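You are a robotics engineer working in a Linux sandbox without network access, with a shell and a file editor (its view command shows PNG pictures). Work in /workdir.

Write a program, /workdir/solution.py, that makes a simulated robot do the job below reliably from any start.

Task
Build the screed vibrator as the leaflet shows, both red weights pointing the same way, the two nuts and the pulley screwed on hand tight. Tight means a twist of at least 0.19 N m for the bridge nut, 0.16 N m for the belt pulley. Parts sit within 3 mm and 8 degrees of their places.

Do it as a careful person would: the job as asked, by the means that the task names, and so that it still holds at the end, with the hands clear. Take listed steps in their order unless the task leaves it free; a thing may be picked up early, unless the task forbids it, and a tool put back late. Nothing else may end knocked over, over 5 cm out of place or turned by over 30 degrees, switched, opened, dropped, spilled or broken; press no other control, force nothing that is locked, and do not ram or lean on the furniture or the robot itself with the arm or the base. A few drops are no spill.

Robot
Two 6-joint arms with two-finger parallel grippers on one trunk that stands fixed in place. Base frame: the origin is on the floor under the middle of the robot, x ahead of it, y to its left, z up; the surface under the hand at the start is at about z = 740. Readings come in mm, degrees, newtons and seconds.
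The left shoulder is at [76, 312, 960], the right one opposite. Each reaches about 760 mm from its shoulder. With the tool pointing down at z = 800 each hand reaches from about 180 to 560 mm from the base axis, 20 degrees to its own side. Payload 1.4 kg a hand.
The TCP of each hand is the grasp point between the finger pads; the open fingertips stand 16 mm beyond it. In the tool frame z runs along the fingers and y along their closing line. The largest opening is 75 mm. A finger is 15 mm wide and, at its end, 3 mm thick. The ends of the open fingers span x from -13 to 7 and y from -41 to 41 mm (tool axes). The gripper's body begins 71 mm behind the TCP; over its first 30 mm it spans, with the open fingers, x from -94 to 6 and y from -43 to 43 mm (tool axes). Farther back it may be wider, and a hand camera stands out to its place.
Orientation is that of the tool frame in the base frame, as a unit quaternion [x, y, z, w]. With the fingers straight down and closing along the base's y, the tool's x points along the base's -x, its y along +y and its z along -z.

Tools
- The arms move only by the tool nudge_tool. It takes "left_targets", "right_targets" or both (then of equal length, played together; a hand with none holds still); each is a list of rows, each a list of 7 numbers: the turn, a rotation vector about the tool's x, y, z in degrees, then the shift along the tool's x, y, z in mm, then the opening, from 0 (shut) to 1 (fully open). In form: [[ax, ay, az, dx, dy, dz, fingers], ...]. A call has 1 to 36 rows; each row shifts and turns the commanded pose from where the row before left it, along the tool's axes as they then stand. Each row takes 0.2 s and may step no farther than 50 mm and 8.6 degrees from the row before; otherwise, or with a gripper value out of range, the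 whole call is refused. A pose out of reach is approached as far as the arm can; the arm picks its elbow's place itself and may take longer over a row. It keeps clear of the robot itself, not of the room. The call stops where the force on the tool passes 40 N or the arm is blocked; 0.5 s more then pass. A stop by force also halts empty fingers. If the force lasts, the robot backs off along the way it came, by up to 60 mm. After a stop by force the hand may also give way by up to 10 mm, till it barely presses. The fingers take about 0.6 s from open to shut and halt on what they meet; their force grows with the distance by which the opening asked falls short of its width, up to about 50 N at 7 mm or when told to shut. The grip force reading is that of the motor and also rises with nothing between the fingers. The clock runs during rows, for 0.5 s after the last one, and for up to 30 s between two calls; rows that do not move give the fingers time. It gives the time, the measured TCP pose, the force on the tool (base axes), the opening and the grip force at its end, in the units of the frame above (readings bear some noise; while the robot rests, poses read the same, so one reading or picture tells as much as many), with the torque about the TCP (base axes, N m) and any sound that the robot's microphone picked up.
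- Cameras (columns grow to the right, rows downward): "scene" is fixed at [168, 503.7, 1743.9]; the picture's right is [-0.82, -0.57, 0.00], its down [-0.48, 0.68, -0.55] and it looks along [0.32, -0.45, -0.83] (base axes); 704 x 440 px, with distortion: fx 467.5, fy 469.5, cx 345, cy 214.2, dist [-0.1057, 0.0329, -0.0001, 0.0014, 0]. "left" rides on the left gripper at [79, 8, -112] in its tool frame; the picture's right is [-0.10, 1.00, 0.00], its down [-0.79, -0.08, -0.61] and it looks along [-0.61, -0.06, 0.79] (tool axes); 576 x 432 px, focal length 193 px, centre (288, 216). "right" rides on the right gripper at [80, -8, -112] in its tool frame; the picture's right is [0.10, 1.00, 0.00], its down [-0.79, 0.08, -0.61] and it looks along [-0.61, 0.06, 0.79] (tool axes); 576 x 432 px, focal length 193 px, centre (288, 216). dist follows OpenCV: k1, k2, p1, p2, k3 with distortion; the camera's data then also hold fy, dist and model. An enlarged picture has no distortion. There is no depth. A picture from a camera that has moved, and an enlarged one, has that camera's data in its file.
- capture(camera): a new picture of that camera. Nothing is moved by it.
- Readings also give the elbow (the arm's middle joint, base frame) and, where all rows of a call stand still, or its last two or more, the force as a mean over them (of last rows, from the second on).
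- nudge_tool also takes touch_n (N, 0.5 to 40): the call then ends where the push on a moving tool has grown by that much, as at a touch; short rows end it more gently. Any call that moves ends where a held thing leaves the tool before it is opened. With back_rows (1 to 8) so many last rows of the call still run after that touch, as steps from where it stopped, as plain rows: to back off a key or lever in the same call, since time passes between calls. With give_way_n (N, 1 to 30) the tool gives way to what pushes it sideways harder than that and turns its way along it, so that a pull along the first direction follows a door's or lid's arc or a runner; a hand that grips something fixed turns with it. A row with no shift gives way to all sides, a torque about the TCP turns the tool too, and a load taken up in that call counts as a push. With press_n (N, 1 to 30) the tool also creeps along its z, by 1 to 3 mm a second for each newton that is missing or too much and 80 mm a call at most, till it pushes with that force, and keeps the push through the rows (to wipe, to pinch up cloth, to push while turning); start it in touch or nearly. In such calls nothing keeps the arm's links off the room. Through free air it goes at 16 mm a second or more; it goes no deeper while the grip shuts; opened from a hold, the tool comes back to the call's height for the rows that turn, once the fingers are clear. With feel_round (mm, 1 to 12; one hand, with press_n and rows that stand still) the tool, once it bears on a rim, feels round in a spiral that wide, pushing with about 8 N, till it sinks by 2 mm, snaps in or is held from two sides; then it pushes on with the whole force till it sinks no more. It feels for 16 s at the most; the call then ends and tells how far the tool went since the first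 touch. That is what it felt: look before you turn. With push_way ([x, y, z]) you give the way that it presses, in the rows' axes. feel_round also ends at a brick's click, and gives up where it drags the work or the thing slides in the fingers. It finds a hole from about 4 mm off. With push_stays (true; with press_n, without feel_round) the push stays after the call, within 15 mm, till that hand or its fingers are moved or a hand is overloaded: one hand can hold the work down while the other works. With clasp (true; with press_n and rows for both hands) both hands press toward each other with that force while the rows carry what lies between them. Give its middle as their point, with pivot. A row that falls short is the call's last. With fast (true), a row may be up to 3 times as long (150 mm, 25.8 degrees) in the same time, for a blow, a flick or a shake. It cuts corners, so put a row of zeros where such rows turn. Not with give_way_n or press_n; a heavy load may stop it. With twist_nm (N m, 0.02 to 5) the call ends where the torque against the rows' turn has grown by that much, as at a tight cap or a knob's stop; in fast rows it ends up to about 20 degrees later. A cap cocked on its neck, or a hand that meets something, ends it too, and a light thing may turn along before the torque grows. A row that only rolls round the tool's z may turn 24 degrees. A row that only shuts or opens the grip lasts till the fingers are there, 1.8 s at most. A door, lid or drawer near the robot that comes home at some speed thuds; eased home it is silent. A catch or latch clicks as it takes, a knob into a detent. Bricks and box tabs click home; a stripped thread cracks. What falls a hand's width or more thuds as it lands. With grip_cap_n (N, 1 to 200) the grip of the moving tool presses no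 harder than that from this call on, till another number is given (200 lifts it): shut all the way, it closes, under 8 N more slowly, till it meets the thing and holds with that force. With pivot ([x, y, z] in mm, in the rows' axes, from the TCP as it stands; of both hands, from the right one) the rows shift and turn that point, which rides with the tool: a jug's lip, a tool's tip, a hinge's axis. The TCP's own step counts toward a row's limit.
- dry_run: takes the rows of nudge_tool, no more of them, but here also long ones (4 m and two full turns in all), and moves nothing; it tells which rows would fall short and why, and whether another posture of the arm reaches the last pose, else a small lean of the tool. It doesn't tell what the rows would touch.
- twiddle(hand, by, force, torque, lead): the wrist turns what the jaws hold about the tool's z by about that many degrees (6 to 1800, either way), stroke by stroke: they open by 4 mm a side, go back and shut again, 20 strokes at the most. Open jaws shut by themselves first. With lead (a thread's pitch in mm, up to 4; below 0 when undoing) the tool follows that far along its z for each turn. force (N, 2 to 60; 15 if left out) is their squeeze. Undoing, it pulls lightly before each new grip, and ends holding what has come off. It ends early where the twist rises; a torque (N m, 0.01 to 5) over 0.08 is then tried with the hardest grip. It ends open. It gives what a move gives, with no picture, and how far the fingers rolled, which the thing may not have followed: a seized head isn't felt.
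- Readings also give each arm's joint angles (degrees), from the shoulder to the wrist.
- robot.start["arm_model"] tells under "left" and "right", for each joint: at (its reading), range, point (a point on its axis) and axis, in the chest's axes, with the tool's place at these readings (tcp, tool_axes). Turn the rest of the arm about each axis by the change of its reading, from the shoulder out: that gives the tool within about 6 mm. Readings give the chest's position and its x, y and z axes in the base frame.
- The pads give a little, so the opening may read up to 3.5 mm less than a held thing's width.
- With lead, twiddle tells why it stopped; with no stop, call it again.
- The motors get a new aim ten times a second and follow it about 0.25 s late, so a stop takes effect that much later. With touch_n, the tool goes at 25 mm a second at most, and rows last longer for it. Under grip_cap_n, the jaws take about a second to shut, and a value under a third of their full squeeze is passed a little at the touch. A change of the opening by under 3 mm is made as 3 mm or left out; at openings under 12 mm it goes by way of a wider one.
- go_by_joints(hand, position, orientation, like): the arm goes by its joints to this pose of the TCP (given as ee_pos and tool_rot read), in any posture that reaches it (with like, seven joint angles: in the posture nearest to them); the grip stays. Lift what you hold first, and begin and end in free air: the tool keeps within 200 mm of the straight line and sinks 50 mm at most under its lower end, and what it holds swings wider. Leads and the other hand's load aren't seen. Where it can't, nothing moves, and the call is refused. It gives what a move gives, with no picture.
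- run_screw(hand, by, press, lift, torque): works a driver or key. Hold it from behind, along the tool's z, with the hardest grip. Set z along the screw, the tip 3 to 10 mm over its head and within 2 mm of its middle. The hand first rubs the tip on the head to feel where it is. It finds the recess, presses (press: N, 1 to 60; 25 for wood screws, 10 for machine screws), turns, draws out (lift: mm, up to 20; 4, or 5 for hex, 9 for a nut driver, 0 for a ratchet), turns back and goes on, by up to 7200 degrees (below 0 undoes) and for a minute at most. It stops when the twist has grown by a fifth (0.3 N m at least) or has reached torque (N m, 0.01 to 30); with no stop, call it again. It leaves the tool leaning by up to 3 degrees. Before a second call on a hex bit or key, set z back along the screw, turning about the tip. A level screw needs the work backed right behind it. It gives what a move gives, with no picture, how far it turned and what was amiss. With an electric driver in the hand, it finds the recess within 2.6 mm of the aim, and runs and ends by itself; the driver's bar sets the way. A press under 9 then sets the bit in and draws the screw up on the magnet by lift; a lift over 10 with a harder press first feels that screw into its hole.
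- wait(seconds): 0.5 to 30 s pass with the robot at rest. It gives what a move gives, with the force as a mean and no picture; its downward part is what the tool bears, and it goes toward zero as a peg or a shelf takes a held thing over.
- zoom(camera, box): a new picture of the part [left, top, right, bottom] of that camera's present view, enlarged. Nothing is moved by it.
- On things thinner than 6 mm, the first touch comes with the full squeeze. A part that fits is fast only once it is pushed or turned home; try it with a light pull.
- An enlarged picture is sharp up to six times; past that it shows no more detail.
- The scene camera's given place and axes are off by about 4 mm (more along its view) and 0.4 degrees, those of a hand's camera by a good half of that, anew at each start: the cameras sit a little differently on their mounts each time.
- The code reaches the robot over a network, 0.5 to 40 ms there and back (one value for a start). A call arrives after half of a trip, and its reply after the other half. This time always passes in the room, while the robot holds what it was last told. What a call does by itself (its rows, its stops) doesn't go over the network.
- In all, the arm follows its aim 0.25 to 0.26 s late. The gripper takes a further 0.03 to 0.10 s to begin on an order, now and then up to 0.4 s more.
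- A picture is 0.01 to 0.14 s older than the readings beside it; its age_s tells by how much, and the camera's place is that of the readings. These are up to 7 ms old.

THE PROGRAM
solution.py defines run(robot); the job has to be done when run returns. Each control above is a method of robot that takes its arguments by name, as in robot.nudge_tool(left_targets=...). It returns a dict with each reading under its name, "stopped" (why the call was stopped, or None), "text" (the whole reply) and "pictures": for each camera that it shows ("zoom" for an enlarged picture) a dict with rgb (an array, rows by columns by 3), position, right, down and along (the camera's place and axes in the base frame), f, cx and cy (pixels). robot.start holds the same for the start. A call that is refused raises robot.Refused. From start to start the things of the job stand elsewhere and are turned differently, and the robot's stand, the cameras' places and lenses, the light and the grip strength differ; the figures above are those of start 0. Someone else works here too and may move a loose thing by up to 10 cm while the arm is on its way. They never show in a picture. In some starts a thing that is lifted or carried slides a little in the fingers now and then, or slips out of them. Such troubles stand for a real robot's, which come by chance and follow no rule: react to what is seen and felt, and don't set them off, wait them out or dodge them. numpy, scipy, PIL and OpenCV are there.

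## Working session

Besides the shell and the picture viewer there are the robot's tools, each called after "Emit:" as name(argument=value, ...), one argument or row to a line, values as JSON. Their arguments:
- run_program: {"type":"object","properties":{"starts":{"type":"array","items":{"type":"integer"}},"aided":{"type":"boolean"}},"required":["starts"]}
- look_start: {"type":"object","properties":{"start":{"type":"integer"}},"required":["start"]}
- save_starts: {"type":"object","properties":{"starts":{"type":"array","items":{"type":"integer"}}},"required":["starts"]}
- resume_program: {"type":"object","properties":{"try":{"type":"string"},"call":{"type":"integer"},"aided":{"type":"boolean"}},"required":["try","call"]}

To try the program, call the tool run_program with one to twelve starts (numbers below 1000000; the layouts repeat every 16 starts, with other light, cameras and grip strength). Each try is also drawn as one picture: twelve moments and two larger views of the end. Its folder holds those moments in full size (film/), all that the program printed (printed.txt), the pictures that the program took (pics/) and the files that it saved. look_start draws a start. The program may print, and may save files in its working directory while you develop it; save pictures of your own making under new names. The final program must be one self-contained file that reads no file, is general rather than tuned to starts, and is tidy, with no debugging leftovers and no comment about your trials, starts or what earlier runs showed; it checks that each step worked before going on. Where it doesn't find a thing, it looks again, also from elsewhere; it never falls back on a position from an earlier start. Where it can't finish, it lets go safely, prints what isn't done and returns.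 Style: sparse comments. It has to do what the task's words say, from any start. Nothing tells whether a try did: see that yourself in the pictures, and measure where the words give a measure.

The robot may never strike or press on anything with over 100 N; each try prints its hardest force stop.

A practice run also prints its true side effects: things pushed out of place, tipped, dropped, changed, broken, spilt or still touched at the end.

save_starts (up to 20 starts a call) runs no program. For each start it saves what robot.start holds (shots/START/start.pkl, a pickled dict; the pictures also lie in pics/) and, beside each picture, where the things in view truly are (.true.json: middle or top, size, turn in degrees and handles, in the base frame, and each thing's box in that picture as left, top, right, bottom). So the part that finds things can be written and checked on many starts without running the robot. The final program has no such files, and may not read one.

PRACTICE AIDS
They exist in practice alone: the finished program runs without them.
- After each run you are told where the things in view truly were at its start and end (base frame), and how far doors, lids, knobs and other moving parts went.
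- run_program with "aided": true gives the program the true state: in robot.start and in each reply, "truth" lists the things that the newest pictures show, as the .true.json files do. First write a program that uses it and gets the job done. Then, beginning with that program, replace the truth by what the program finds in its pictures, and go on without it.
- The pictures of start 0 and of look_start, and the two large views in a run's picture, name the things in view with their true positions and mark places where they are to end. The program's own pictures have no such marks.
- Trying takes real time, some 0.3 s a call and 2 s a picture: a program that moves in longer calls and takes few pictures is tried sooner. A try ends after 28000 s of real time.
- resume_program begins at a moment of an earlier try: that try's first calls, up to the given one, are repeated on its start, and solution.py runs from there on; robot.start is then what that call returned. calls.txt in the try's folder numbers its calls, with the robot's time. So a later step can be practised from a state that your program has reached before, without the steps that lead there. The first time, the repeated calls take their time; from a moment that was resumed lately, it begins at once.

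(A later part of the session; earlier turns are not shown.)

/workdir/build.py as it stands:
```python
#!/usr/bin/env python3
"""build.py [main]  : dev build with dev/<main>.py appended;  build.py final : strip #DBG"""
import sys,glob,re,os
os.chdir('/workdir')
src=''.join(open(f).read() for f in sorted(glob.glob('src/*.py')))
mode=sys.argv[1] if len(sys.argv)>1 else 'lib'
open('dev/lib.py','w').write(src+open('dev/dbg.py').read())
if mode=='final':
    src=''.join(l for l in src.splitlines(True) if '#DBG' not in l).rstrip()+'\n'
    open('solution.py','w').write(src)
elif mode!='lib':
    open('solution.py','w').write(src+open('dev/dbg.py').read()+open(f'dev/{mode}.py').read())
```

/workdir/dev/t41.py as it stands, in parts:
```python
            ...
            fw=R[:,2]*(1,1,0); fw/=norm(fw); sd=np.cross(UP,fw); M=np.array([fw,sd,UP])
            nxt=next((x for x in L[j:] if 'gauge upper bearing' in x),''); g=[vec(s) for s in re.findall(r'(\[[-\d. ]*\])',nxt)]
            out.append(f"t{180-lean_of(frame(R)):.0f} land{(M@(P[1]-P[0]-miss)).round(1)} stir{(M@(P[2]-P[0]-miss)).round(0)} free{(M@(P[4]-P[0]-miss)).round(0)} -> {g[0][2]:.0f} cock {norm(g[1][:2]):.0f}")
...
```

Emit:
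run_program(
  starts=[120,121,122,123,124,125,126,127,128,129,130,131],
)

```text
start 120: the program ran to its end; ended at 1992 s after 1403 calls; force stops 0; side effects: none; picture: runs/070_start120/film.png
truly, at the start (base frame, mm): sealed bearing middle [526.0, 279.0, 746.0], turned -175.0 degrees; vibrator shaft middle [459.0, 431.0, 791.0], turned 7.0 degrees; eccentric weight middle [325.0, -32.0, 749.0], turned 148.0 degrees; brass spacer middle [521.0, 143.0, 746.0], turned 95.0 degrees; eccentric weight middle [425.0, -67.0, 749.0], turned 112.0 degrees; sealed bearing middle [619.0, 83.0, 746.0], turned 47.0 degrees; bearing bridge middle [597.0, -154.0, 747.0], turned -27.0 degrees; bridge nut middle [393.0, 56.0, 746.0], turned 110.0 degrees; bridge nut middle [405.0, 349.0, 746.0], turned -148.0 degrees; belt pulley middle [414.0, -350.0, 750.0], turned -84.0 degrees; shaft block middle [600.0, 200.0, 755.0], turned -90.0 degrees
truly, at the end (base frame, mm): sealed bearing middle [520.0, 0.0, 765.0], turned 164.0 degrees; vibrator shaft middle [520.0, -1.0, 810.0], turned -35.0 degrees; eccentric weight middle [503.0, 1.0, 786.0], turned -95.0 degrees; brass spacer middle [519.0, -1.0, 802.0], turned 145.0 degrees; eccentric weight middle [503.0, 1.0, 817.0], turned -95.0 degrees; sealed bearing middle [520.0, -1.0, 834.0], turned 50.0 degrees; bearing bridge middle [520.0, 0.0, 838.0], turned 90.0 degrees; bridge nut middle [520.0, -72.0, 851.0], turned 119.0 degrees; bridge nut middle [520.0, 72.0, 851.0], turned -137.0 degrees; belt pulley middle [520.0, -1.0, 860.0], turned 6.0 degrees
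c0 108; c1 185; c2 238; c3 320; c4 380; c5 491; c6 590; c7 666; c8 913; c9 1153; c10 1402; time 2107

start 121: the program ran to its end; ended at 2209 s after 1585 calls; force stops 0; side effects: none; picture: runs/070_start121/film.png
truly, at the start (base frame, mm): sealed bearing middle [483.0, 30.0, 746.0], turned 27.0 degrees; vibrator shaft middle [600.0, -133.0, 791.0], turned -96.0 degrees; eccentric weight middle [369.0, -232.0, 749.0], turned -180.0 degrees; brass spacer middle [346.0, 289.0, 746.0], turned -15.0 degrees; eccentric weight middle [569.0, -250.0, 749.0], turned -1.0 degrees; sealed bearing middle [624.0, 329.0, 746.0], turned -16.0 degrees; bearing bridge middle [671.0, -350.0, 747.0], turned -95.0 degrees; bridge nut middle [412.0, 98.0, 746.0], turned 22.0 degrees; bridge nut middle [443.0, 176.0, 746.0], turned -142.0 degrees; belt pulley middle [541.0, -519.0, 750.0], turned 124.0 degrees
truly, at the end (base frame, mm): sealed bearing middle [520.0, -100.0, 765.0], turned -45.0 degrees; vibrator shaft middle [520.0, -101.0, 810.0], turned -93.0 degrees; eccentric weight middle [503.0, -100.0, 817.0], turned -93.0 degrees; brass spacer middle [520.0, -101.0, 802.0], turned -117.0 degrees; eccentric weight middle [503.0, -99.0, 786.0], turned -93.0 degrees; sealed bearing middle [520.0, -101.0, 834.0], turned -55.0 degrees; bearing bridge middle [520.0, -101.0, 838.0], turned -90.0 degrees; bridge nut middle [520.0, -172.0, 851.0], turned 65.0 degrees; bridge nut middle [520.0, -28.0, 851.0], turned -126.0 degrees; belt pulley middle [520.0, -101.0, 860.0], turned -104.0 degrees
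c0 101; lower bearing: the bearing cannot be fitted as it sits in the fingers
c1 243; c2 300; c3 361; c4 454; c5 510; c6 602; c7 796; c8 1064; c9 1330; c10 1584; time 2272

start 122: the program ran to its end; ended at 2006 s after 1446 calls; force stops 0; side effects: none; picture: runs/070_start122/film.png
truly, at the start (base frame, mm): sealed bearing middle [240.0, -420.0, 746.0], turned 51.0 degrees; vibrator shaft middle [406.0, -220.0, 791.0], turned -44.0 degrees; eccentric weight middle [266.0, -646.0, 749.0], turned 24.0 degrees; brass spacer middle [489.0, -184.0, 746.0], turned -83.0 degrees; eccentric weight middle [153.0, -470.0, 749.0], turned 41.0 degrees; sealed bearing middle [694.0, 41.0, 746.0], turned -62.0 degrees; bearing bridge middle [468.0, -473.0, 747.0], turned -140.0 degrees; bridge nut middle [518.0, -30.0, 746.0], turned -50.0 degrees; bridge nut middle [526.0, 42.0, 746.0], turned -93.0 degrees; belt pulley middle [106.0, -575.0, 750.0], turned -142.0 degrees; shaft block middle [601.0, -247.0, 755.0], turned -135.0 degrees
truly, at the end (base frame, mm): sealed bearing middle [403.0, -333.0, 765.0], turned 94.0 degrees; vibrator shaft middle [403.0, -333.0, 810.0], turned 105.0 degrees; eccentric weight middle [391.0, -321.0, 786.0], turned -135.0 degrees; brass spacer middle [403.0, -333.0, 802.0], turned 63.0 degrees; eccentric weight middle [391.0, -321.0, 817.0], turned -135.0 degrees; bearing bridge middle [403.0, -333.0, 838.0], turned -135.0 degrees; bridge nut middle [352.0, -383.0, 851.0], turned -15.0 degrees; bridge nut middle [454.0, -281.0, 851.0], turned -86.0 degrees; belt pulley middle [403.0, -333.0, 860.0], turned 170.0 degrees
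c0 137; c1 214; c2 268; c3 336; c4 395; upper weight: the arm was stopped on its way
c5 495; c6 642; c7 740; c8 972; c9 1205; c10 1445; time 2145

start 123: the program ran to its end; ended at 2006 s after 1435 calls; force stops 0; side effects: none; picture: runs/070_start123/film.png
truly, at the start (base frame, mm): sealed bearing middle [304.0, 154.0, 746.0], turned 48.0 degrees; vibrator shaft middle [410.0, 239.0, 791.0], turned -103.0 degrees; eccentric weight middle [405.0, 113.0, 749.0], turned -15.0 degrees; brass spacer middle [484.0, 532.0, 746.0], turned -33.0 degrees; eccentric weight middle [539.0, -109.0, 749.0], turned 53.0 degrees; sealed bearing middle [481.0, 403.0, 746.0], turned -146.0 degrees; bearing bridge middle [583.0, -354.0, 747.0], turned 150.0 degrees; bridge nut middle [563.0, 492.0, 746.0], turned 125.0 degrees; bridge nut middle [749.0, 374.0, 746.0], turned -22.0 degrees; belt pulley middle [372.0, -232.0, 750.0], turned -130.0 degrees
truly, at the end (base frame, mm): sealed bearing middle [520.0, 150.0, 834.0], turned 79.0 degrees; vibrator shaft middle [520.0, 150.0, 810.0], turned -150.0 degrees; eccentric weight middle [503.0, 150.0, 786.0], turned -90.0 degrees; brass spacer middle [520.0, 150.0, 802.0], turned -52.0 degrees; eccentric weight middle [503.0, 150.0, 817.0], turned -90.0 degrees; sealed bearing middle [520.0, 150.0, 765.0], turned -177.0 degrees; bearing bridge middle [520.0, 150.0, 838.0], turned -90.0 degrees; bridge nut middle [520.0, 78.0, 851.0], turned 98.0 degrees; bridge nut middle [520.0, 222.0, 851.0], turned -25.0 degrees; belt pulley middle [520.0, 150.0, 860.0], turned -49.0 degrees
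c0 103; c1 174; c2 225; c3 293; c4 361; c5 476; c6 561; c7 695; c8 933; c9 1186; c10 1434; time 2109

start 124: the program ran to its end; ended at 2077 s after 1458 calls; force stops 0; side effects: none; picture: runs/070_start124/film.png
truly, at the start (base frame, mm): sealed bearing middle [506.0, 362.0, 746.0], turned -54.0 degrees; vibrator shaft middle [614.0, 397.0, 791.0], turned -159.0 degrees; eccentric weight middle [301.0, -119.0, 749.0], turned 25.0 degrees; brass spacer middle [582.0, 258.0, 746.0], turned -95.0 degrees; eccentric weight middle [500.0, 88.0, 749.0], turned 53.0 degrees; sealed bearing middle [379.0, 55.0, 746.0], turned 88.0 degrees; bearing bridge middle [509.0, -227.0, 747.0], turned -4.0 degrees; bridge nut middle [372.0, 261.0, 746.0], turned 102.0 degrees; bridge nut middle [481.0, 262.0, 746.0], turned -149.0 degrees; belt pulley middle [549.0, -325.0, 750.0], turned -119.0 degrees
truly, at the end (base frame, mm): sealed bearing middle [520.0, -50.0, 834.0], turned -87.0 degrees; vibrator shaft middle [520.0, -50.0, 810.0], turned 145.0 degrees; eccentric weight middle [503.0, -49.0, 786.0], turned -95.0 degrees; eccentric weight middle [503.0, -49.0, 817.0], turned -95.0 degrees; sealed bearing middle [520.0, -50.0, 765.0], turned 68.0 degrees; bearing bridge middle [520.0, -50.0, 838.0], turned 90.0 degrees; bridge nut middle [520.0, 22.0, 851.0], turned 97.0 degrees; bridge nut middle [520.0, -122.0, 851.0], turned 171.0 degrees; belt pulley middle [520.0, -50.0, 860.0], turned -23.0 degrees
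c0 101; c1 182; c2 260; c3 335; c4 422; upper weight: there is no room to take the weight
c5 552; c6 640; c7 707; c8 990; c9 1226; c10 1457; time 2108

start 125: the program ran to its end; ended at 2215 s after 1521 calls; force stops 0; side effects: none; picture: runs/070_start125/film.png
truly, at the start (base frame, mm): sealed bearing middle [383.0, 136.0, 746.0], turned 75.0 degrees; vibrator shaft middle [672.0, 280.0, 791.0], turned 6.0 degrees; eccentric weight middle [393.0, -275.0, 749.0], turned 27.0 degrees; brass spacer middle [597.0, 64.0, 746.0], turned 162.0 degrees; eccentric weight middle [378.0, -127.0, 749.0], turned -145.0 degrees; sealed bearing middle [437.0, 60.0, 746.0], turned 177.0 degrees; bearing bridge middle [539.0, -236.0, 747.0], turned -9.0 degrees; bridge nut middle [763.0, 328.0, 746.0], turned -158.0 degrees; bridge nut middle [587.0, 244.0, 746.0], turned -126.0 degrees; belt pulley middle [603.0, -395.0, 750.0], turned -92.0 degrees
truly, at the end (base frame, mm): sealed bearing middle [520.0, -50.0, 765.0], turned 46.0 degrees; vibrator shaft middle [520.0, -51.0, 810.0], turned -34.0 degrees; eccentric weight middle [503.0, -50.0, 817.0], turned -94.0 degrees; eccentric weight middle [503.0, -50.0, 786.0], turned -94.0 degrees; sealed bearing middle [520.0, -51.0, 834.0], turned 172.0 degrees; bearing bridge middle [520.0, -50.0, 838.0], turned 90.0 degrees; bridge nut middle [520.0, 22.0, 851.0], turned -137.0 degrees; bridge nut middle [520.0, -122.0, 851.0], turned -129.0 degrees; belt pulley middle [520.0, -51.0, 860.0], turned 0.0 degrees
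c0 109; c1 185; c2 241; c3 313; c4 388; c5 502; c6 600; c7 705; c8 978; c9 1275; c10 1520; time 2307

start 126: the program ran to its end; ended at 2370 s after 1683 calls; force stops 0; side effects: none; picture: runs/070_start126/film.png
truly, at the start (base frame, mm): sealed bearing middle [421.0, 21.0, 746.0], turned 144.0 degrees; vibrator shaft middle [456.0, 237.0, 791.0], turned -6.0 degrees; eccentric weight middle [389.0, -260.0, 749.0], turned -90.0 degrees; brass spacer middle [449.0, 82.0, 746.0], turned 83.0 degrees; eccentric weight middle [269.0, -48.0, 749.0], turned 50.0 degrees; sealed bearing middle [482.0, 367.0, 746.0], turned 10.0 degrees; bearing bridge middle [641.0, -91.0, 747.0], turned 77.0 degrees; bridge nut middle [545.0, 452.0, 746.0], turned 161.0 degrees; bridge nut middle [509.0, 259.0, 746.0], turned -17.0 degrees; belt pulley middle [523.0, -249.0, 750.0], turned 141.0 degrees
truly, at the end (base frame, mm): sealed bearing middle [520.0, 50.0, 834.0], turned 168.0 degrees; vibrator shaft middle [520.0, 50.0, 810.0], turned -27.0 degrees; eccentric weight middle [503.0, 49.0, 786.0], turned -87.0 degrees; brass spacer middle [520.0, 50.0, 802.0], turned 101.0 degrees; eccentric weight middle [503.0, 49.0, 817.0], turned -87.0 degrees; sealed bearing middle [520.0, 50.0, 765.0], turned -20.0 degrees; bearing bridge middle [519.0, 50.0, 838.0], turned 90.0 degrees; bridge nut middle [520.0, -22.0, 851.0], turned 114.0 degrees; bridge nut middle [520.0, 122.0, 851.0], turned -26.0 degrees; belt pulley middle [520.0, 50.0, 860.0], turned -117.0 degrees
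c0 107; c1 192; c2 254; c3 345; c4 422; c5 497; c6 605; bridge: the bridge slipped out
bridge: there is no room to take the bridge
c7 790; c8 1100; c9 1354; c10 1682; time 2346

start 127: the program ran to its end; ended at 2086 s after 1523 calls; force stops 0; side effects: none; picture: runs/070_start127/film.png
truly, at the start (base frame, mm): sealed bearing middle [372.0, 308.0, 746.0], turned 124.0 degrees; vibrator shaft middle [486.0, 400.0, 791.0], turned -115.0 degrees; eccentric weight middle [421.0, 133.0, 749.0], turned -112.0 degrees; brass spacer middle [39.0, 542.0, 746.0], turned 30.0 degrees; eccentric weight middle [613.0, 162.0, 749.0], turned 103.0 degrees; sealed bearing middle [159.0, 460.0, 746.0], turned 136.0 degrees; bearing bridge middle [575.0, 422.0, 747.0], turned 142.0 degrees; bridge nut middle [389.0, 528.0, 746.0], turned 71.0 degrees; bridge nut middle [471.0, 535.0, 746.0], turned -152.0 degrees; belt pulley middle [687.0, 102.0, 750.0], turned 19.0 degrees; shaft block middle [283.0, 636.0, 755.0], turned -45.0 degrees
truly, at the end (base frame, mm): sealed bearing middle [368.0, 438.0, 765.0], turned 149.0 degrees; vibrator shaft middle [368.0, 438.0, 810.0], turned -103.0 degrees; eccentric weight middle [356.0, 426.0, 786.0], turned -43.0 degrees; brass spacer middle [368.0, 438.0, 802.0], turned -38.0 degrees; eccentric weight middle [356.0, 425.0, 817.0], turned -43.0 degrees; sealed bearing middle [368.0, 438.0, 834.0], turned 151.0 degrees; bearing bridge middle [367.0, 438.0, 838.0], turned 135.0 degrees; bridge nut middle [317.0, 489.0, 851.0], turned 131.0 degrees; bridge nut middle [419.0, 387.0, 851.0], turned -107.0 degrees; belt pulley middle [368.0, 438.0, 860.0], turned 71.0 degrees; shaft block middle [283.0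, 636.0, 755.0], turned -45.0 degrees
c0 84; c1 158; c2 219; c3 289; c4 357; c5 472; upper bearing: the arm was stopped on its way
upper bearing: the bearing is not where it was
c6 630; c7 730; c8 985; c9 1224; pulley: the pulley sits askew in the fingers
c10 1522; time 2136

start 128: the program ran to its end; ended at 2179 s after 1543 calls; force stops 0; side effects: none; picture: runs/070_start128/film.png
truly, at the start (base frame, mm): sealed bearing middle [526.0, 433.0, 746.0], turned -153.0 degrees; vibrator shaft middle [502.0, 280.0, 791.0], turned -90.0 degrees; eccentric weight middle [395.0, 4.0, 749.0], turned -145.0 degrees; brass spacer middle [337.0, 166.0, 746.0], turned -17.0 degrees; eccentric weight middle [433.0, -167.0, 749.0], turned 69.0 degrees; sealed bearing middle [711.0, 381.0, 746.0], turned 69.0 degrees; bearing bridge middle [572.0, -320.0, 747.0], turned 118.0 degrees; bridge nut middle [421.0, 115.0, 746.0], turned 77.0 degrees; bridge nut middle [514.0, 329.0, 746.0], turned 152.0 degrees; belt pulley middle [401.0, -423.0, 750.0], turned -50.0 degrees
truly, at the end (base frame, mm): sealed bearing middle [520.0, 50.0, 765.0], turned 175.0 degrees; eccentric weight middle [503.0, 50.0, 786.0], turned -89.0 degrees; brass spacer middle [520.0, 50.0, 802.0], turned 12.0 degrees; eccentric weight middle [503.0, 50.0, 817.0], turned -89.0 degrees; sealed bearing middle [520.0, 50.0, 834.0], turned 30.0 degrees; bearing bridge middle [520.0, 50.0, 838.0], turned -91.0 degrees; bridge nut middle [520.0, -22.0, 851.0], turned 108.0 degrees; bridge nut middle [520.0, 122.0, 851.0], turned 155.0 degrees; belt pulley middle [520.0, 50.0, 860.0], turned 90.0 degrees
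c0 106; c1 190; c2 256; c3 316; c4 375; c5 486; c6 655; c7 758; c8 1040; c9 1280; c10 1542; time 2254

start 129: the program ran to its end; ended at 2516 s after 1837 calls; force stops 0; side effects: none; picture: runs/070_start129/film.png
truly, at the start (base frame, mm): sealed bearing middle [368.0, -189.0, 746.0], turned -147.0 degrees; vibrator shaft middle [500.0, 295.0, 791.0], turned -40.0 degrees; eccentric weight middle [468.0, -70.0, 749.0], turned -127.0 degrees; brass spacer middle [692.0, -26.0, 746.0], turned 28.0 degrees; eccentric weight middle [542.0, -315.0, 749.0], turned 58.0 degrees; sealed bearing middle [544.0, 69.0, 746.0], turned -29.0 degrees; bearing bridge middle [580.0, -544.0, 747.0], turned -155.0 degrees; bridge nut middle [559.0, 395.0, 746.0], turned 64.0 degrees; bridge nut middle [502.0, 338.0, 746.0], turned 79.0 degrees; belt pulley middle [421.0, -316.0, 750.0], turned -79.0 degrees
truly, at the end (base frame, mm): sealed bearing middle [570.0, -100.0, 765.0], turned -138.0 degrees; vibrator shaft middle [570.0, -100.0, 810.0], turned -152.0 degrees; eccentric weight middle [553.0, -100.0, 786.0], turned -91.0 degrees; brass spacer middle [569.0, -100.0, 802.0], turned -9.0 degrees; eccentric weight middle [553.0, -100.0, 817.0], turned -92.0 degrees; sealed bearing middle [570.0, -100.0, 834.0], turned -45.0 degrees; bearing bridge middle [570.0, -100.0, 838.0], turned -90.0 degrees; bridge nut middle [570.0, -28.0, 851.0], turned -29.0 degrees; bridge nut middle [570.0, -172.0, 851.0], turned 36.0 degrees; belt pulley middle [570.0, -100.0, 860.0], turned -4.0 degrees
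c0 105; c1 174; c2 291; c3 355; c4 502; c5 616; c6 715; c7 791; c8 1080; c9 1580; c10 1836; time 2383

start 130: the program ran to its end; ended at 1971 s after 1430 calls; force stops 0; side effects: none; picture: runs/070_start130/film.png
truly, at the start (base frame, mm): sealed bearing middle [487.0, 550.0, 746.0], turned -97.0 degrees; vibrator shaft middle [565.0, 128.0, 791.0], turned 2.0 degrees; eccentric weight middle [603.0, -108.0, 749.0], turned 167.0 degrees; brass spacer middle [416.0, 344.0, 746.0], turned 23.0 degrees; eccentric weight middle [437.0, -261.0, 749.0], turned 49.0 degrees; sealed bearing middle [271.0, 606.0, 746.0], turned -95.0 degrees; bearing bridge middle [663.0, 105.0, 747.0], turned 103.0 degrees; bridge nut middle [618.0, 530.0, 746.0], turned -159.0 degrees; bridge nut middle [355.0, 538.0, 746.0], turned 149.0 degrees; belt pulley middle [458.0, 79.0, 750.0], turned 42.0 degrees
truly, at the end (base frame, mm): sealed bearing middle [520.0, 250.0, 834.0], turned -134.0 degrees; eccentric weight middle [503.0, 249.0, 817.0], turned -88.0 degrees; brass spacer middle [520.0, 250.0, 802.0], turned 15.0 degrees; eccentric weight middle [503.0, 250.0, 786.0], turned -88.0 degrees; sealed bearing middle [520.0, 250.0, 765.0], turned -154.0 degrees; bearing bridge middle [520.0, 250.0, 838.0], turned 90.0 degrees; bridge nut middle [520.0, 322.0, 851.0], turned -70.0 degrees; bridge nut middle [520.0, 178.0, 851.0], turned 153.0 degrees; belt pulley middle [520.0, 250.0, 860.0], turned 88.0 degrees
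c0 101; c1 181; c2 245; c3 350; c4 409; c5 523; c6 614; c7 732; c8 966; c9 1202; c10 1429; time 2067

start 131: the program ran to its end; ended at 2230 s after 1621 calls; force stops 0; side effects: none; picture: runs/070_start131/film.png
truly, at the start (base frame, mm): sealed bearing middle [508.0, 151.0, 746.0], turned 152.0 degrees; vibrator shaft middle [444.0, -145.0, 791.0], turned 0.0 degrees; eccentric weight middle [563.0, -239.0, 749.0], turned -17.0 degrees; brass spacer middle [396.0, 86.0, 746.0], turned -98.0 degrees; eccentric weight middle [471.0, -343.0, 749.0], turned 119.0 degrees; sealed bearing middle [634.0, -69.0, 746.0], turned -128.0 degrees; bearing bridge middle [452.0, -513.0, 747.0], turned 145.0 degrees; bridge nut middle [560.0, 295.0, 746.0], turned 90.0 degrees; bridge nut middle [729.0, 232.0, 746.0], turned 111.0 degrees; belt pulley middle [373.0, -131.0, 750.0], turned -176.0 degrees
truly, at the end (base frame, mm): sealed bearing middle [520.0, -100.0, 834.0], turned 132.0 degrees; vibrator shaft middle [519.0, -100.0, 810.0], turned 24.0 degrees; eccentric weight middle [503.0, -98.0, 786.0], turned -96.0 degrees; brass spacer middle [519.0, -100.0, 802.0], turned -152.0 degrees; eccentric weight middle [502.0, -99.0, 817.0], turned -96.0 degrees; sealed bearing middle [520.0, -100.0, 765.0], turned -128.0 degrees; bearing bridge middle [519.0, -100.0, 838.0], turned -90.0 degrees; bridge nut middle [520.0, -172.0, 851.0], turned 71.0 degrees; bridge nut middle [520.0, -28.0, 851.0], turned -66.0 degrees; belt pulley middle [519.0, -100.0, 860.0], turned -104.0 degrees
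c0 106; c1 212; c2 266; c3 327; c4 407; c5 507; c6 602; c7 719; c8 992; second nut: the fingers did not get around the nut
c9 1359; c10 1620; time 2259
```

```bash
cd /workdir; for s in $(seq 120 131); do echo "== $s"; awk '/DONE 5/{f=1} /DONE 6/{exit} f' runs/070_start$s/log.txt | grep "bear 1 \|bear 0.45\|gauge upper" | sed 's/^\[[^]]*\] //; s/  */ /g' | cut -c1-100 | tr '\n' '|' | sed 's/gauge upper bearing/G/g' | cut -c1-700; echo; done
```

```text
== 120
G 0.68 1.0 [-0.53 0.35 19.08] [-1.62 -5.42 -0.08]|bear 0.45 [ -3.47 -2.93 119.76] [ 4.2 -3.37 115.46] [-0.7 -0.2 11.2]|bear 1 [ -3.47 -2.93 119.76] [ 2.85 -1.55 99.91] [ 1.4 -1.1 23.8]|G 0.79 0.83 [-0.6 0.82 0.52] [ 0.2 -0.54 0. ]|

== 121
G 0.68 0.96 [-0.59 -0.04 16.34] [ 0.25 -1.13 0. ]|bear 0.45 [ -4.79 1.14 117.1 ] [ 2.24 -0.37 114.28] [ 0.9 1.7 12.3]|bear 1 [ -4.79 1.14 117.1 ] [ 0.64 -0.85 99.46] [ 1. 0.4 24.2]|G 0.85 0.82 [-0.23 -0.96 0.57] [-0.22 -0.09 -0. ]|

== 122
G 0.71 1.0 [ 0.36 0.89 17.6 ] [ 0.71 -0.15 -0. ]|bear 0.45 [ 8.51 1.85 119.05] [ 3.19 1.26 115.72] [ 1.9 -0.6 13.2]|bear 1 [ 8.51 1.85 119.05] [ 0.7 0.18 100.02] [ 5.3 -1.1 21.3]|G 0.77 0.82 [ 0.59 0.46 -0.17] [-0.87 0.27 -0. ]|

== 123
G 0.75 1.0 [-0.8 0.87 19.42] [-0.06 -0.47 0. ]|bear 0.45 [ -8.53 -0.98 120.11] [ -3.23 -0.05 114.55] [-0.1 0.3 9.9]|bear 1 [ -8.53 -0.98 120.11] [ -0.22 -0.1 100.19] [ 2.6 -0.9 22.6]|G 0.83 0.82 [-0.29 0.92 0.61] [0.34 0.03 0. ]|

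== 124
G 0.84 1.0 [ 0.96 0.07 18.52] [ 0.46 -0.28 0. ]|bear 0.45 [ 0.2 -1.34 118.9 ] [ -0.9 -1. 112.73] [-1.5 -0.2 12. ]|bear 1 [ 0.2 -1.34 118.9 ] [ 0.1 -1.01 99.73] [ 1. 3.4 24.5]|G 0.83 0.81 [ 0.58 -0.04 -0.93] [-0.2 0.56 0. ]|

== 125
G 0.77 1.0 [-0.07 -0.24 18.02] [ 1.6 -4.3 0.08]|bear 0.45 [ -3.36 -0.52 118.87] [ 3.76 1.16 115.26] [ 0.8 -0.4 10.5]|bear 1 [ -3.36 -0.52 118.87] [ 2.02 0.33 99.72] [-0.8 -0.1 24.5]|G 0.84 0.83 [-0.79 -0.62 0.53] [-0.16 0.05 -0. ]|

== 126
G 0.7 0.99 [-1.15 -0.32 17.54] [ 1.25 -1.25 -0. ]|bear 0.45 [ -8.57 0.15 118.78] [ -3.17 1.68 114.85] [ 1. -0.1 12.5]|bear 1 [ -8.57 0.15 118.78] [-1.45 0.77 99.55] [-1. -1.1 23.5]|G 0.86 0.83 [0.04 0.38 0.36] [ 0.21 -0.33 0. ]|

== 127
G 0.72 1.0 [ 0. -0.08 18.49] [ 3.49 -2.02 -0.11]|bear 0.45 [ -4.73 -2.37 119.26] [ 2.12 -1.82 113.99] [2.1 0.8 8. ]|bear 1 [ -4.73 -2.37 119.26] [ -1.95 -0.49 100.07] [ 3.9 1.8 16.8]|G 0.81 0.82 [-0.54 -0.02 0. ] [ 0.18 -0.21 -0. ]|

== 128
G 0.74 1.0 [ 0.23 0.03 18.4 ] [ 2.62 -3.79 0.14]|bear 0.45 [ -4.26 -3.32 119.91] [ 3.89 -3.02 115.95] [-1.3 0.9 10.4]|bear 1 [ -4.26 -3.32 119.91] [ 3.76 -2.59 114.26] [-1.8 0.6 26. ]|G 0.77 0.97 [-0.61 0.02 13.83] [-0.17 5.6 0.01]|bear 0.45 [ -6.76 -1.7 116.13] [ -2.73 0.03 113.04] [-2. 1. 12.1]|bear 1 [ -6.76 -1.7 116.13] [ -1.91 -0.5 100.45] [ 1.2 -1.2 26.4]|G 0.84 0.82 [-0.47 0.17 0.48] [ 0.29 -0.16 0. ]|

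== 129
G 0.79 1.0 [ 0.53 0.12 17.92] [ 0.23 0.28 -0. ]|bear 0.45 [ -0.96 -2.07 118.84] [ -3.02 -2.72 115.65] [-2.2 0.5 12.9]|bear 1 [ -0.96 -2.07 118.84] [-1.13 -2.04 99.45] [ 0.1 1.6 24.7]|G 0.83 0.81 [ 0.61 0.38 -0.96] [-0.29 0.57 -0. ]|

== 130
G 0.75 1.0 [-0.02 -0.32 19.04] [ 3.7 -3.91 0.19]|bear 0.45 [ -6.6 -3.13 120.2 ] [ 4.12 -1.93 116.25] [ 0.3 -0.4 9.5]|bear 1 [ -6.6 -3.13 120.2 ] [ 3.38 -1.68 100.2 ] [ 3.2 -1.2 21.1]|G 0.86 0.82 [-0.91 -0.49 0.71] [ 0.01 -0.04 -0. ]|

== 131
G 0.72 0.95 [-0.59 0.18 16.36] [ 0.09 -1.16 0. ]|bear 0.45 [ -5.07 0.99 117.56] [ 1.96 0.14 114.71] [-1.9 -1. 10.7]|bear 1 [ -5.07 0.99 117.56] [ 1.02 -0.66 99.61] [ 1.1 1.1 23.6]|G 0.82 0.82 [-0.29 -0.61 0.29] [-0.37 -0.61 0. ]|
```

```bash
cd /workdir && for s in $(seq 120 131); do echo "== $s"; for n in "first nut" "second nut"; do grep "stroke $n" runs/070_start$s/log.txt | tail -3 | awk '{printf "%s/%s/%s/%s  ",$6,$7,$8,$10}'; echo -n "| "; done; echo; grep "stroke pulley\|weights" runs/070_start$s/log.txt | tail -15 | awk '/stroke/{printf "s%.0f(%s) ",$6,$9} /weights/{printf "w%s ",$4}'; echo; done
```

```text
== 120
121.08/120.24/False/0.1  119.77/6.46/True/0.48  114.26/2.0/True/0.31  | 120.7/119.81/False/0.24  120.8/9.64/True/0.36  111.36/2.97/True/0.44  | 
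w270 s119(0.13) w270 s119(0.16) w270 s118(0.1) w150 s53(0.35) w114 s53(0.39) w63 s119(0.1) w315 s43(0.22) w270 
== 121
120.08/119.38/False/0.03  121.36/10.91/True/0.32  110.78/2.25/True/0.34  | 122.4/120.87/False/0.31  120.81/11.12/True/0.37  109.64/2.15/True/0.2  | 
w258 s119(0.03) w258 s118(0.06) w258 s118(0.15) w141 s52(0.33) w108 s52(0.35) w63 s119(0.16) w312 s41(0.07) w273 
== 122
120.51/119.73/False/0.08  120.99/8.24/True/0.32  112.45/2.14/True/0.25  | 120.69/119.3/False/0.13  122.02/8.08/True/0.23  113.33/2.74/True/0.38  | 
w87 s118(0.09) w84 s118(0.07) w333 s53(0.44) w303 s54(0.3) w246 s119(0.12) w126 s119(0.14) w9 s98(0.1) w273 
== 123
119.24/118.47/False/0.1  121.87/10.25/True/0.32  111.25/1.78/True/0.29  | 120.63/119.12/False/0.05  122.56/10.86/True/0.48  111.28/1.79/True/0.41  | 
w276 s120(0.05) w276 s119(0.09) w267 s119(0.16) w156 s51(0.45) w120 s51(0.43) w66 s120(0.14) w309 s38(0.17) w270 
== 124
119.66/118.97/False/0.05  121.24/5.5/True/0.3  115.55/5.38/True/0.42  | 121.46/120.96/False/0.14  119.75/9.82/True/0.43  110.66/1.98/True/0.33  | 
w264 s119(0.14) w264 s119(0.02) w258 s119(0.05) w138 s53(0.58) w102 s53(0.39) w48 s119(0.14) w300 s28(0.08) w273 
== 125
119.93/119.33/False/0.05  120.15/9.42/True/0.3  111.87/2.11/True/0.31  | 118.19/117.72/False/0.14  121.28/10.32/True/0.42  110.9/2.58/True/0.36  | 
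w270 s119(0.02) w270 s119(0.12) w267 s118(0.12) w150 s53(0.32) w117 s53(0.39) w66 s119(0.13) w315 s43(0.12) w270 
== 126
124.52/123.5/False/0.09  117.97/9.89/True/0.48  111.77/4.31/True/0.26  | 119.62/118.84/False/-0.0  121.11/8.67/True/0.36  111.88/2.03/True/0.28  | 
w273 s119(0.06) w273 s119(0.06) w270 s119(0.06) w159 s53(0.27) w120 s52(0.29) w69 s119(0.08) w312 s40(0.13) w273 
== 127
120.23/119.69/False/0.05  120.26/8.86/True/0.28  112.27/2.41/True/0.26  | 120.79/119.4/False/0.09  121.61/9.57/True/0.38  111.63/2.0/True/0.29  | 
w273 s119(0.06) w273 s118(0.2) w270 s118(0.11) w159 s51(0.42) w126 s52(0.39) w75 s119(0.08) w318 s46(0.09) w273 
== 128
120.28/118.85/False/0.08  121.26/11.92/True/0.45  109.5/2.96/True/0.36  | 120.29/120.09/False/0.1  119.9/7.64/True/0.4  111.77/1.46/True/0.32  | 
w267 s119(0.06) w264 s119(0.24) w261 s118(0.19) w144 s53(0.12) w111 s53(0.25) w57 s119(0.13) w300 s28(0.09) w270 
== 129
120.85/120.12/False/0.1  120.97/6.5/True/0.4  114.31/2.58/True/0.4  | 60.99/59.85/False/0.09  62.05/11.34/True/0.42  50.29/2.85/True/0.36  | 
w273 s118(0.1) w273 s118(0.13) w270 s118(0.17) w159 s53(0.49) w120 s52(0.6) w66 s119(0.12) w318 s46(0.11) w270 
== 130
119.85/119.3/False/0.15  119.77/9.2/True/0.39  111.18/2.2/True/0.27  | 121.58/120.19/False/0.12  120.63/11.68/True/0.29  108.89/2.38/True/0.43  | 
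w273 s120(0.04) w273 s119(0.11) w264 s119(0.1) w150 s53(0.29) w114 s53(0.29) w60 s119(0.08) w303 s31(0.11) w270 
== 131
122.31/121.54/False/0.07  119.74/8.89/True/0.39  111.78/2.65/True/0.24  | 120.65/119.79/False/0.13  121.18/10.19/True/0.36  109.89/3.19/True/0.34  | 
w258 s119(0.08) w255 s119(0.09) w138 s54(0.31) w105 s53(0.4) w57 s118(0.13) w303 s32(0.18) w276 s5(0.1) w270 
```

```bash
cd /workdir && diff -r src src_070 && echo same; python3 build.py final && wc solution.py && grep -n "log(\|keep(\|DBG\|checkpoint\|open(\|pickle\|truth" solution.py; python3 -m pyflakes solution.py 2>&1 | head
```

```text
same
  2350  14503 118900 solution.py
1147:        c = np.log(cv2.GaussianBlur(rgb, (0, 0), 1.0).astype(np.float32) + 6)
python3.13: No module named pyflakes
```

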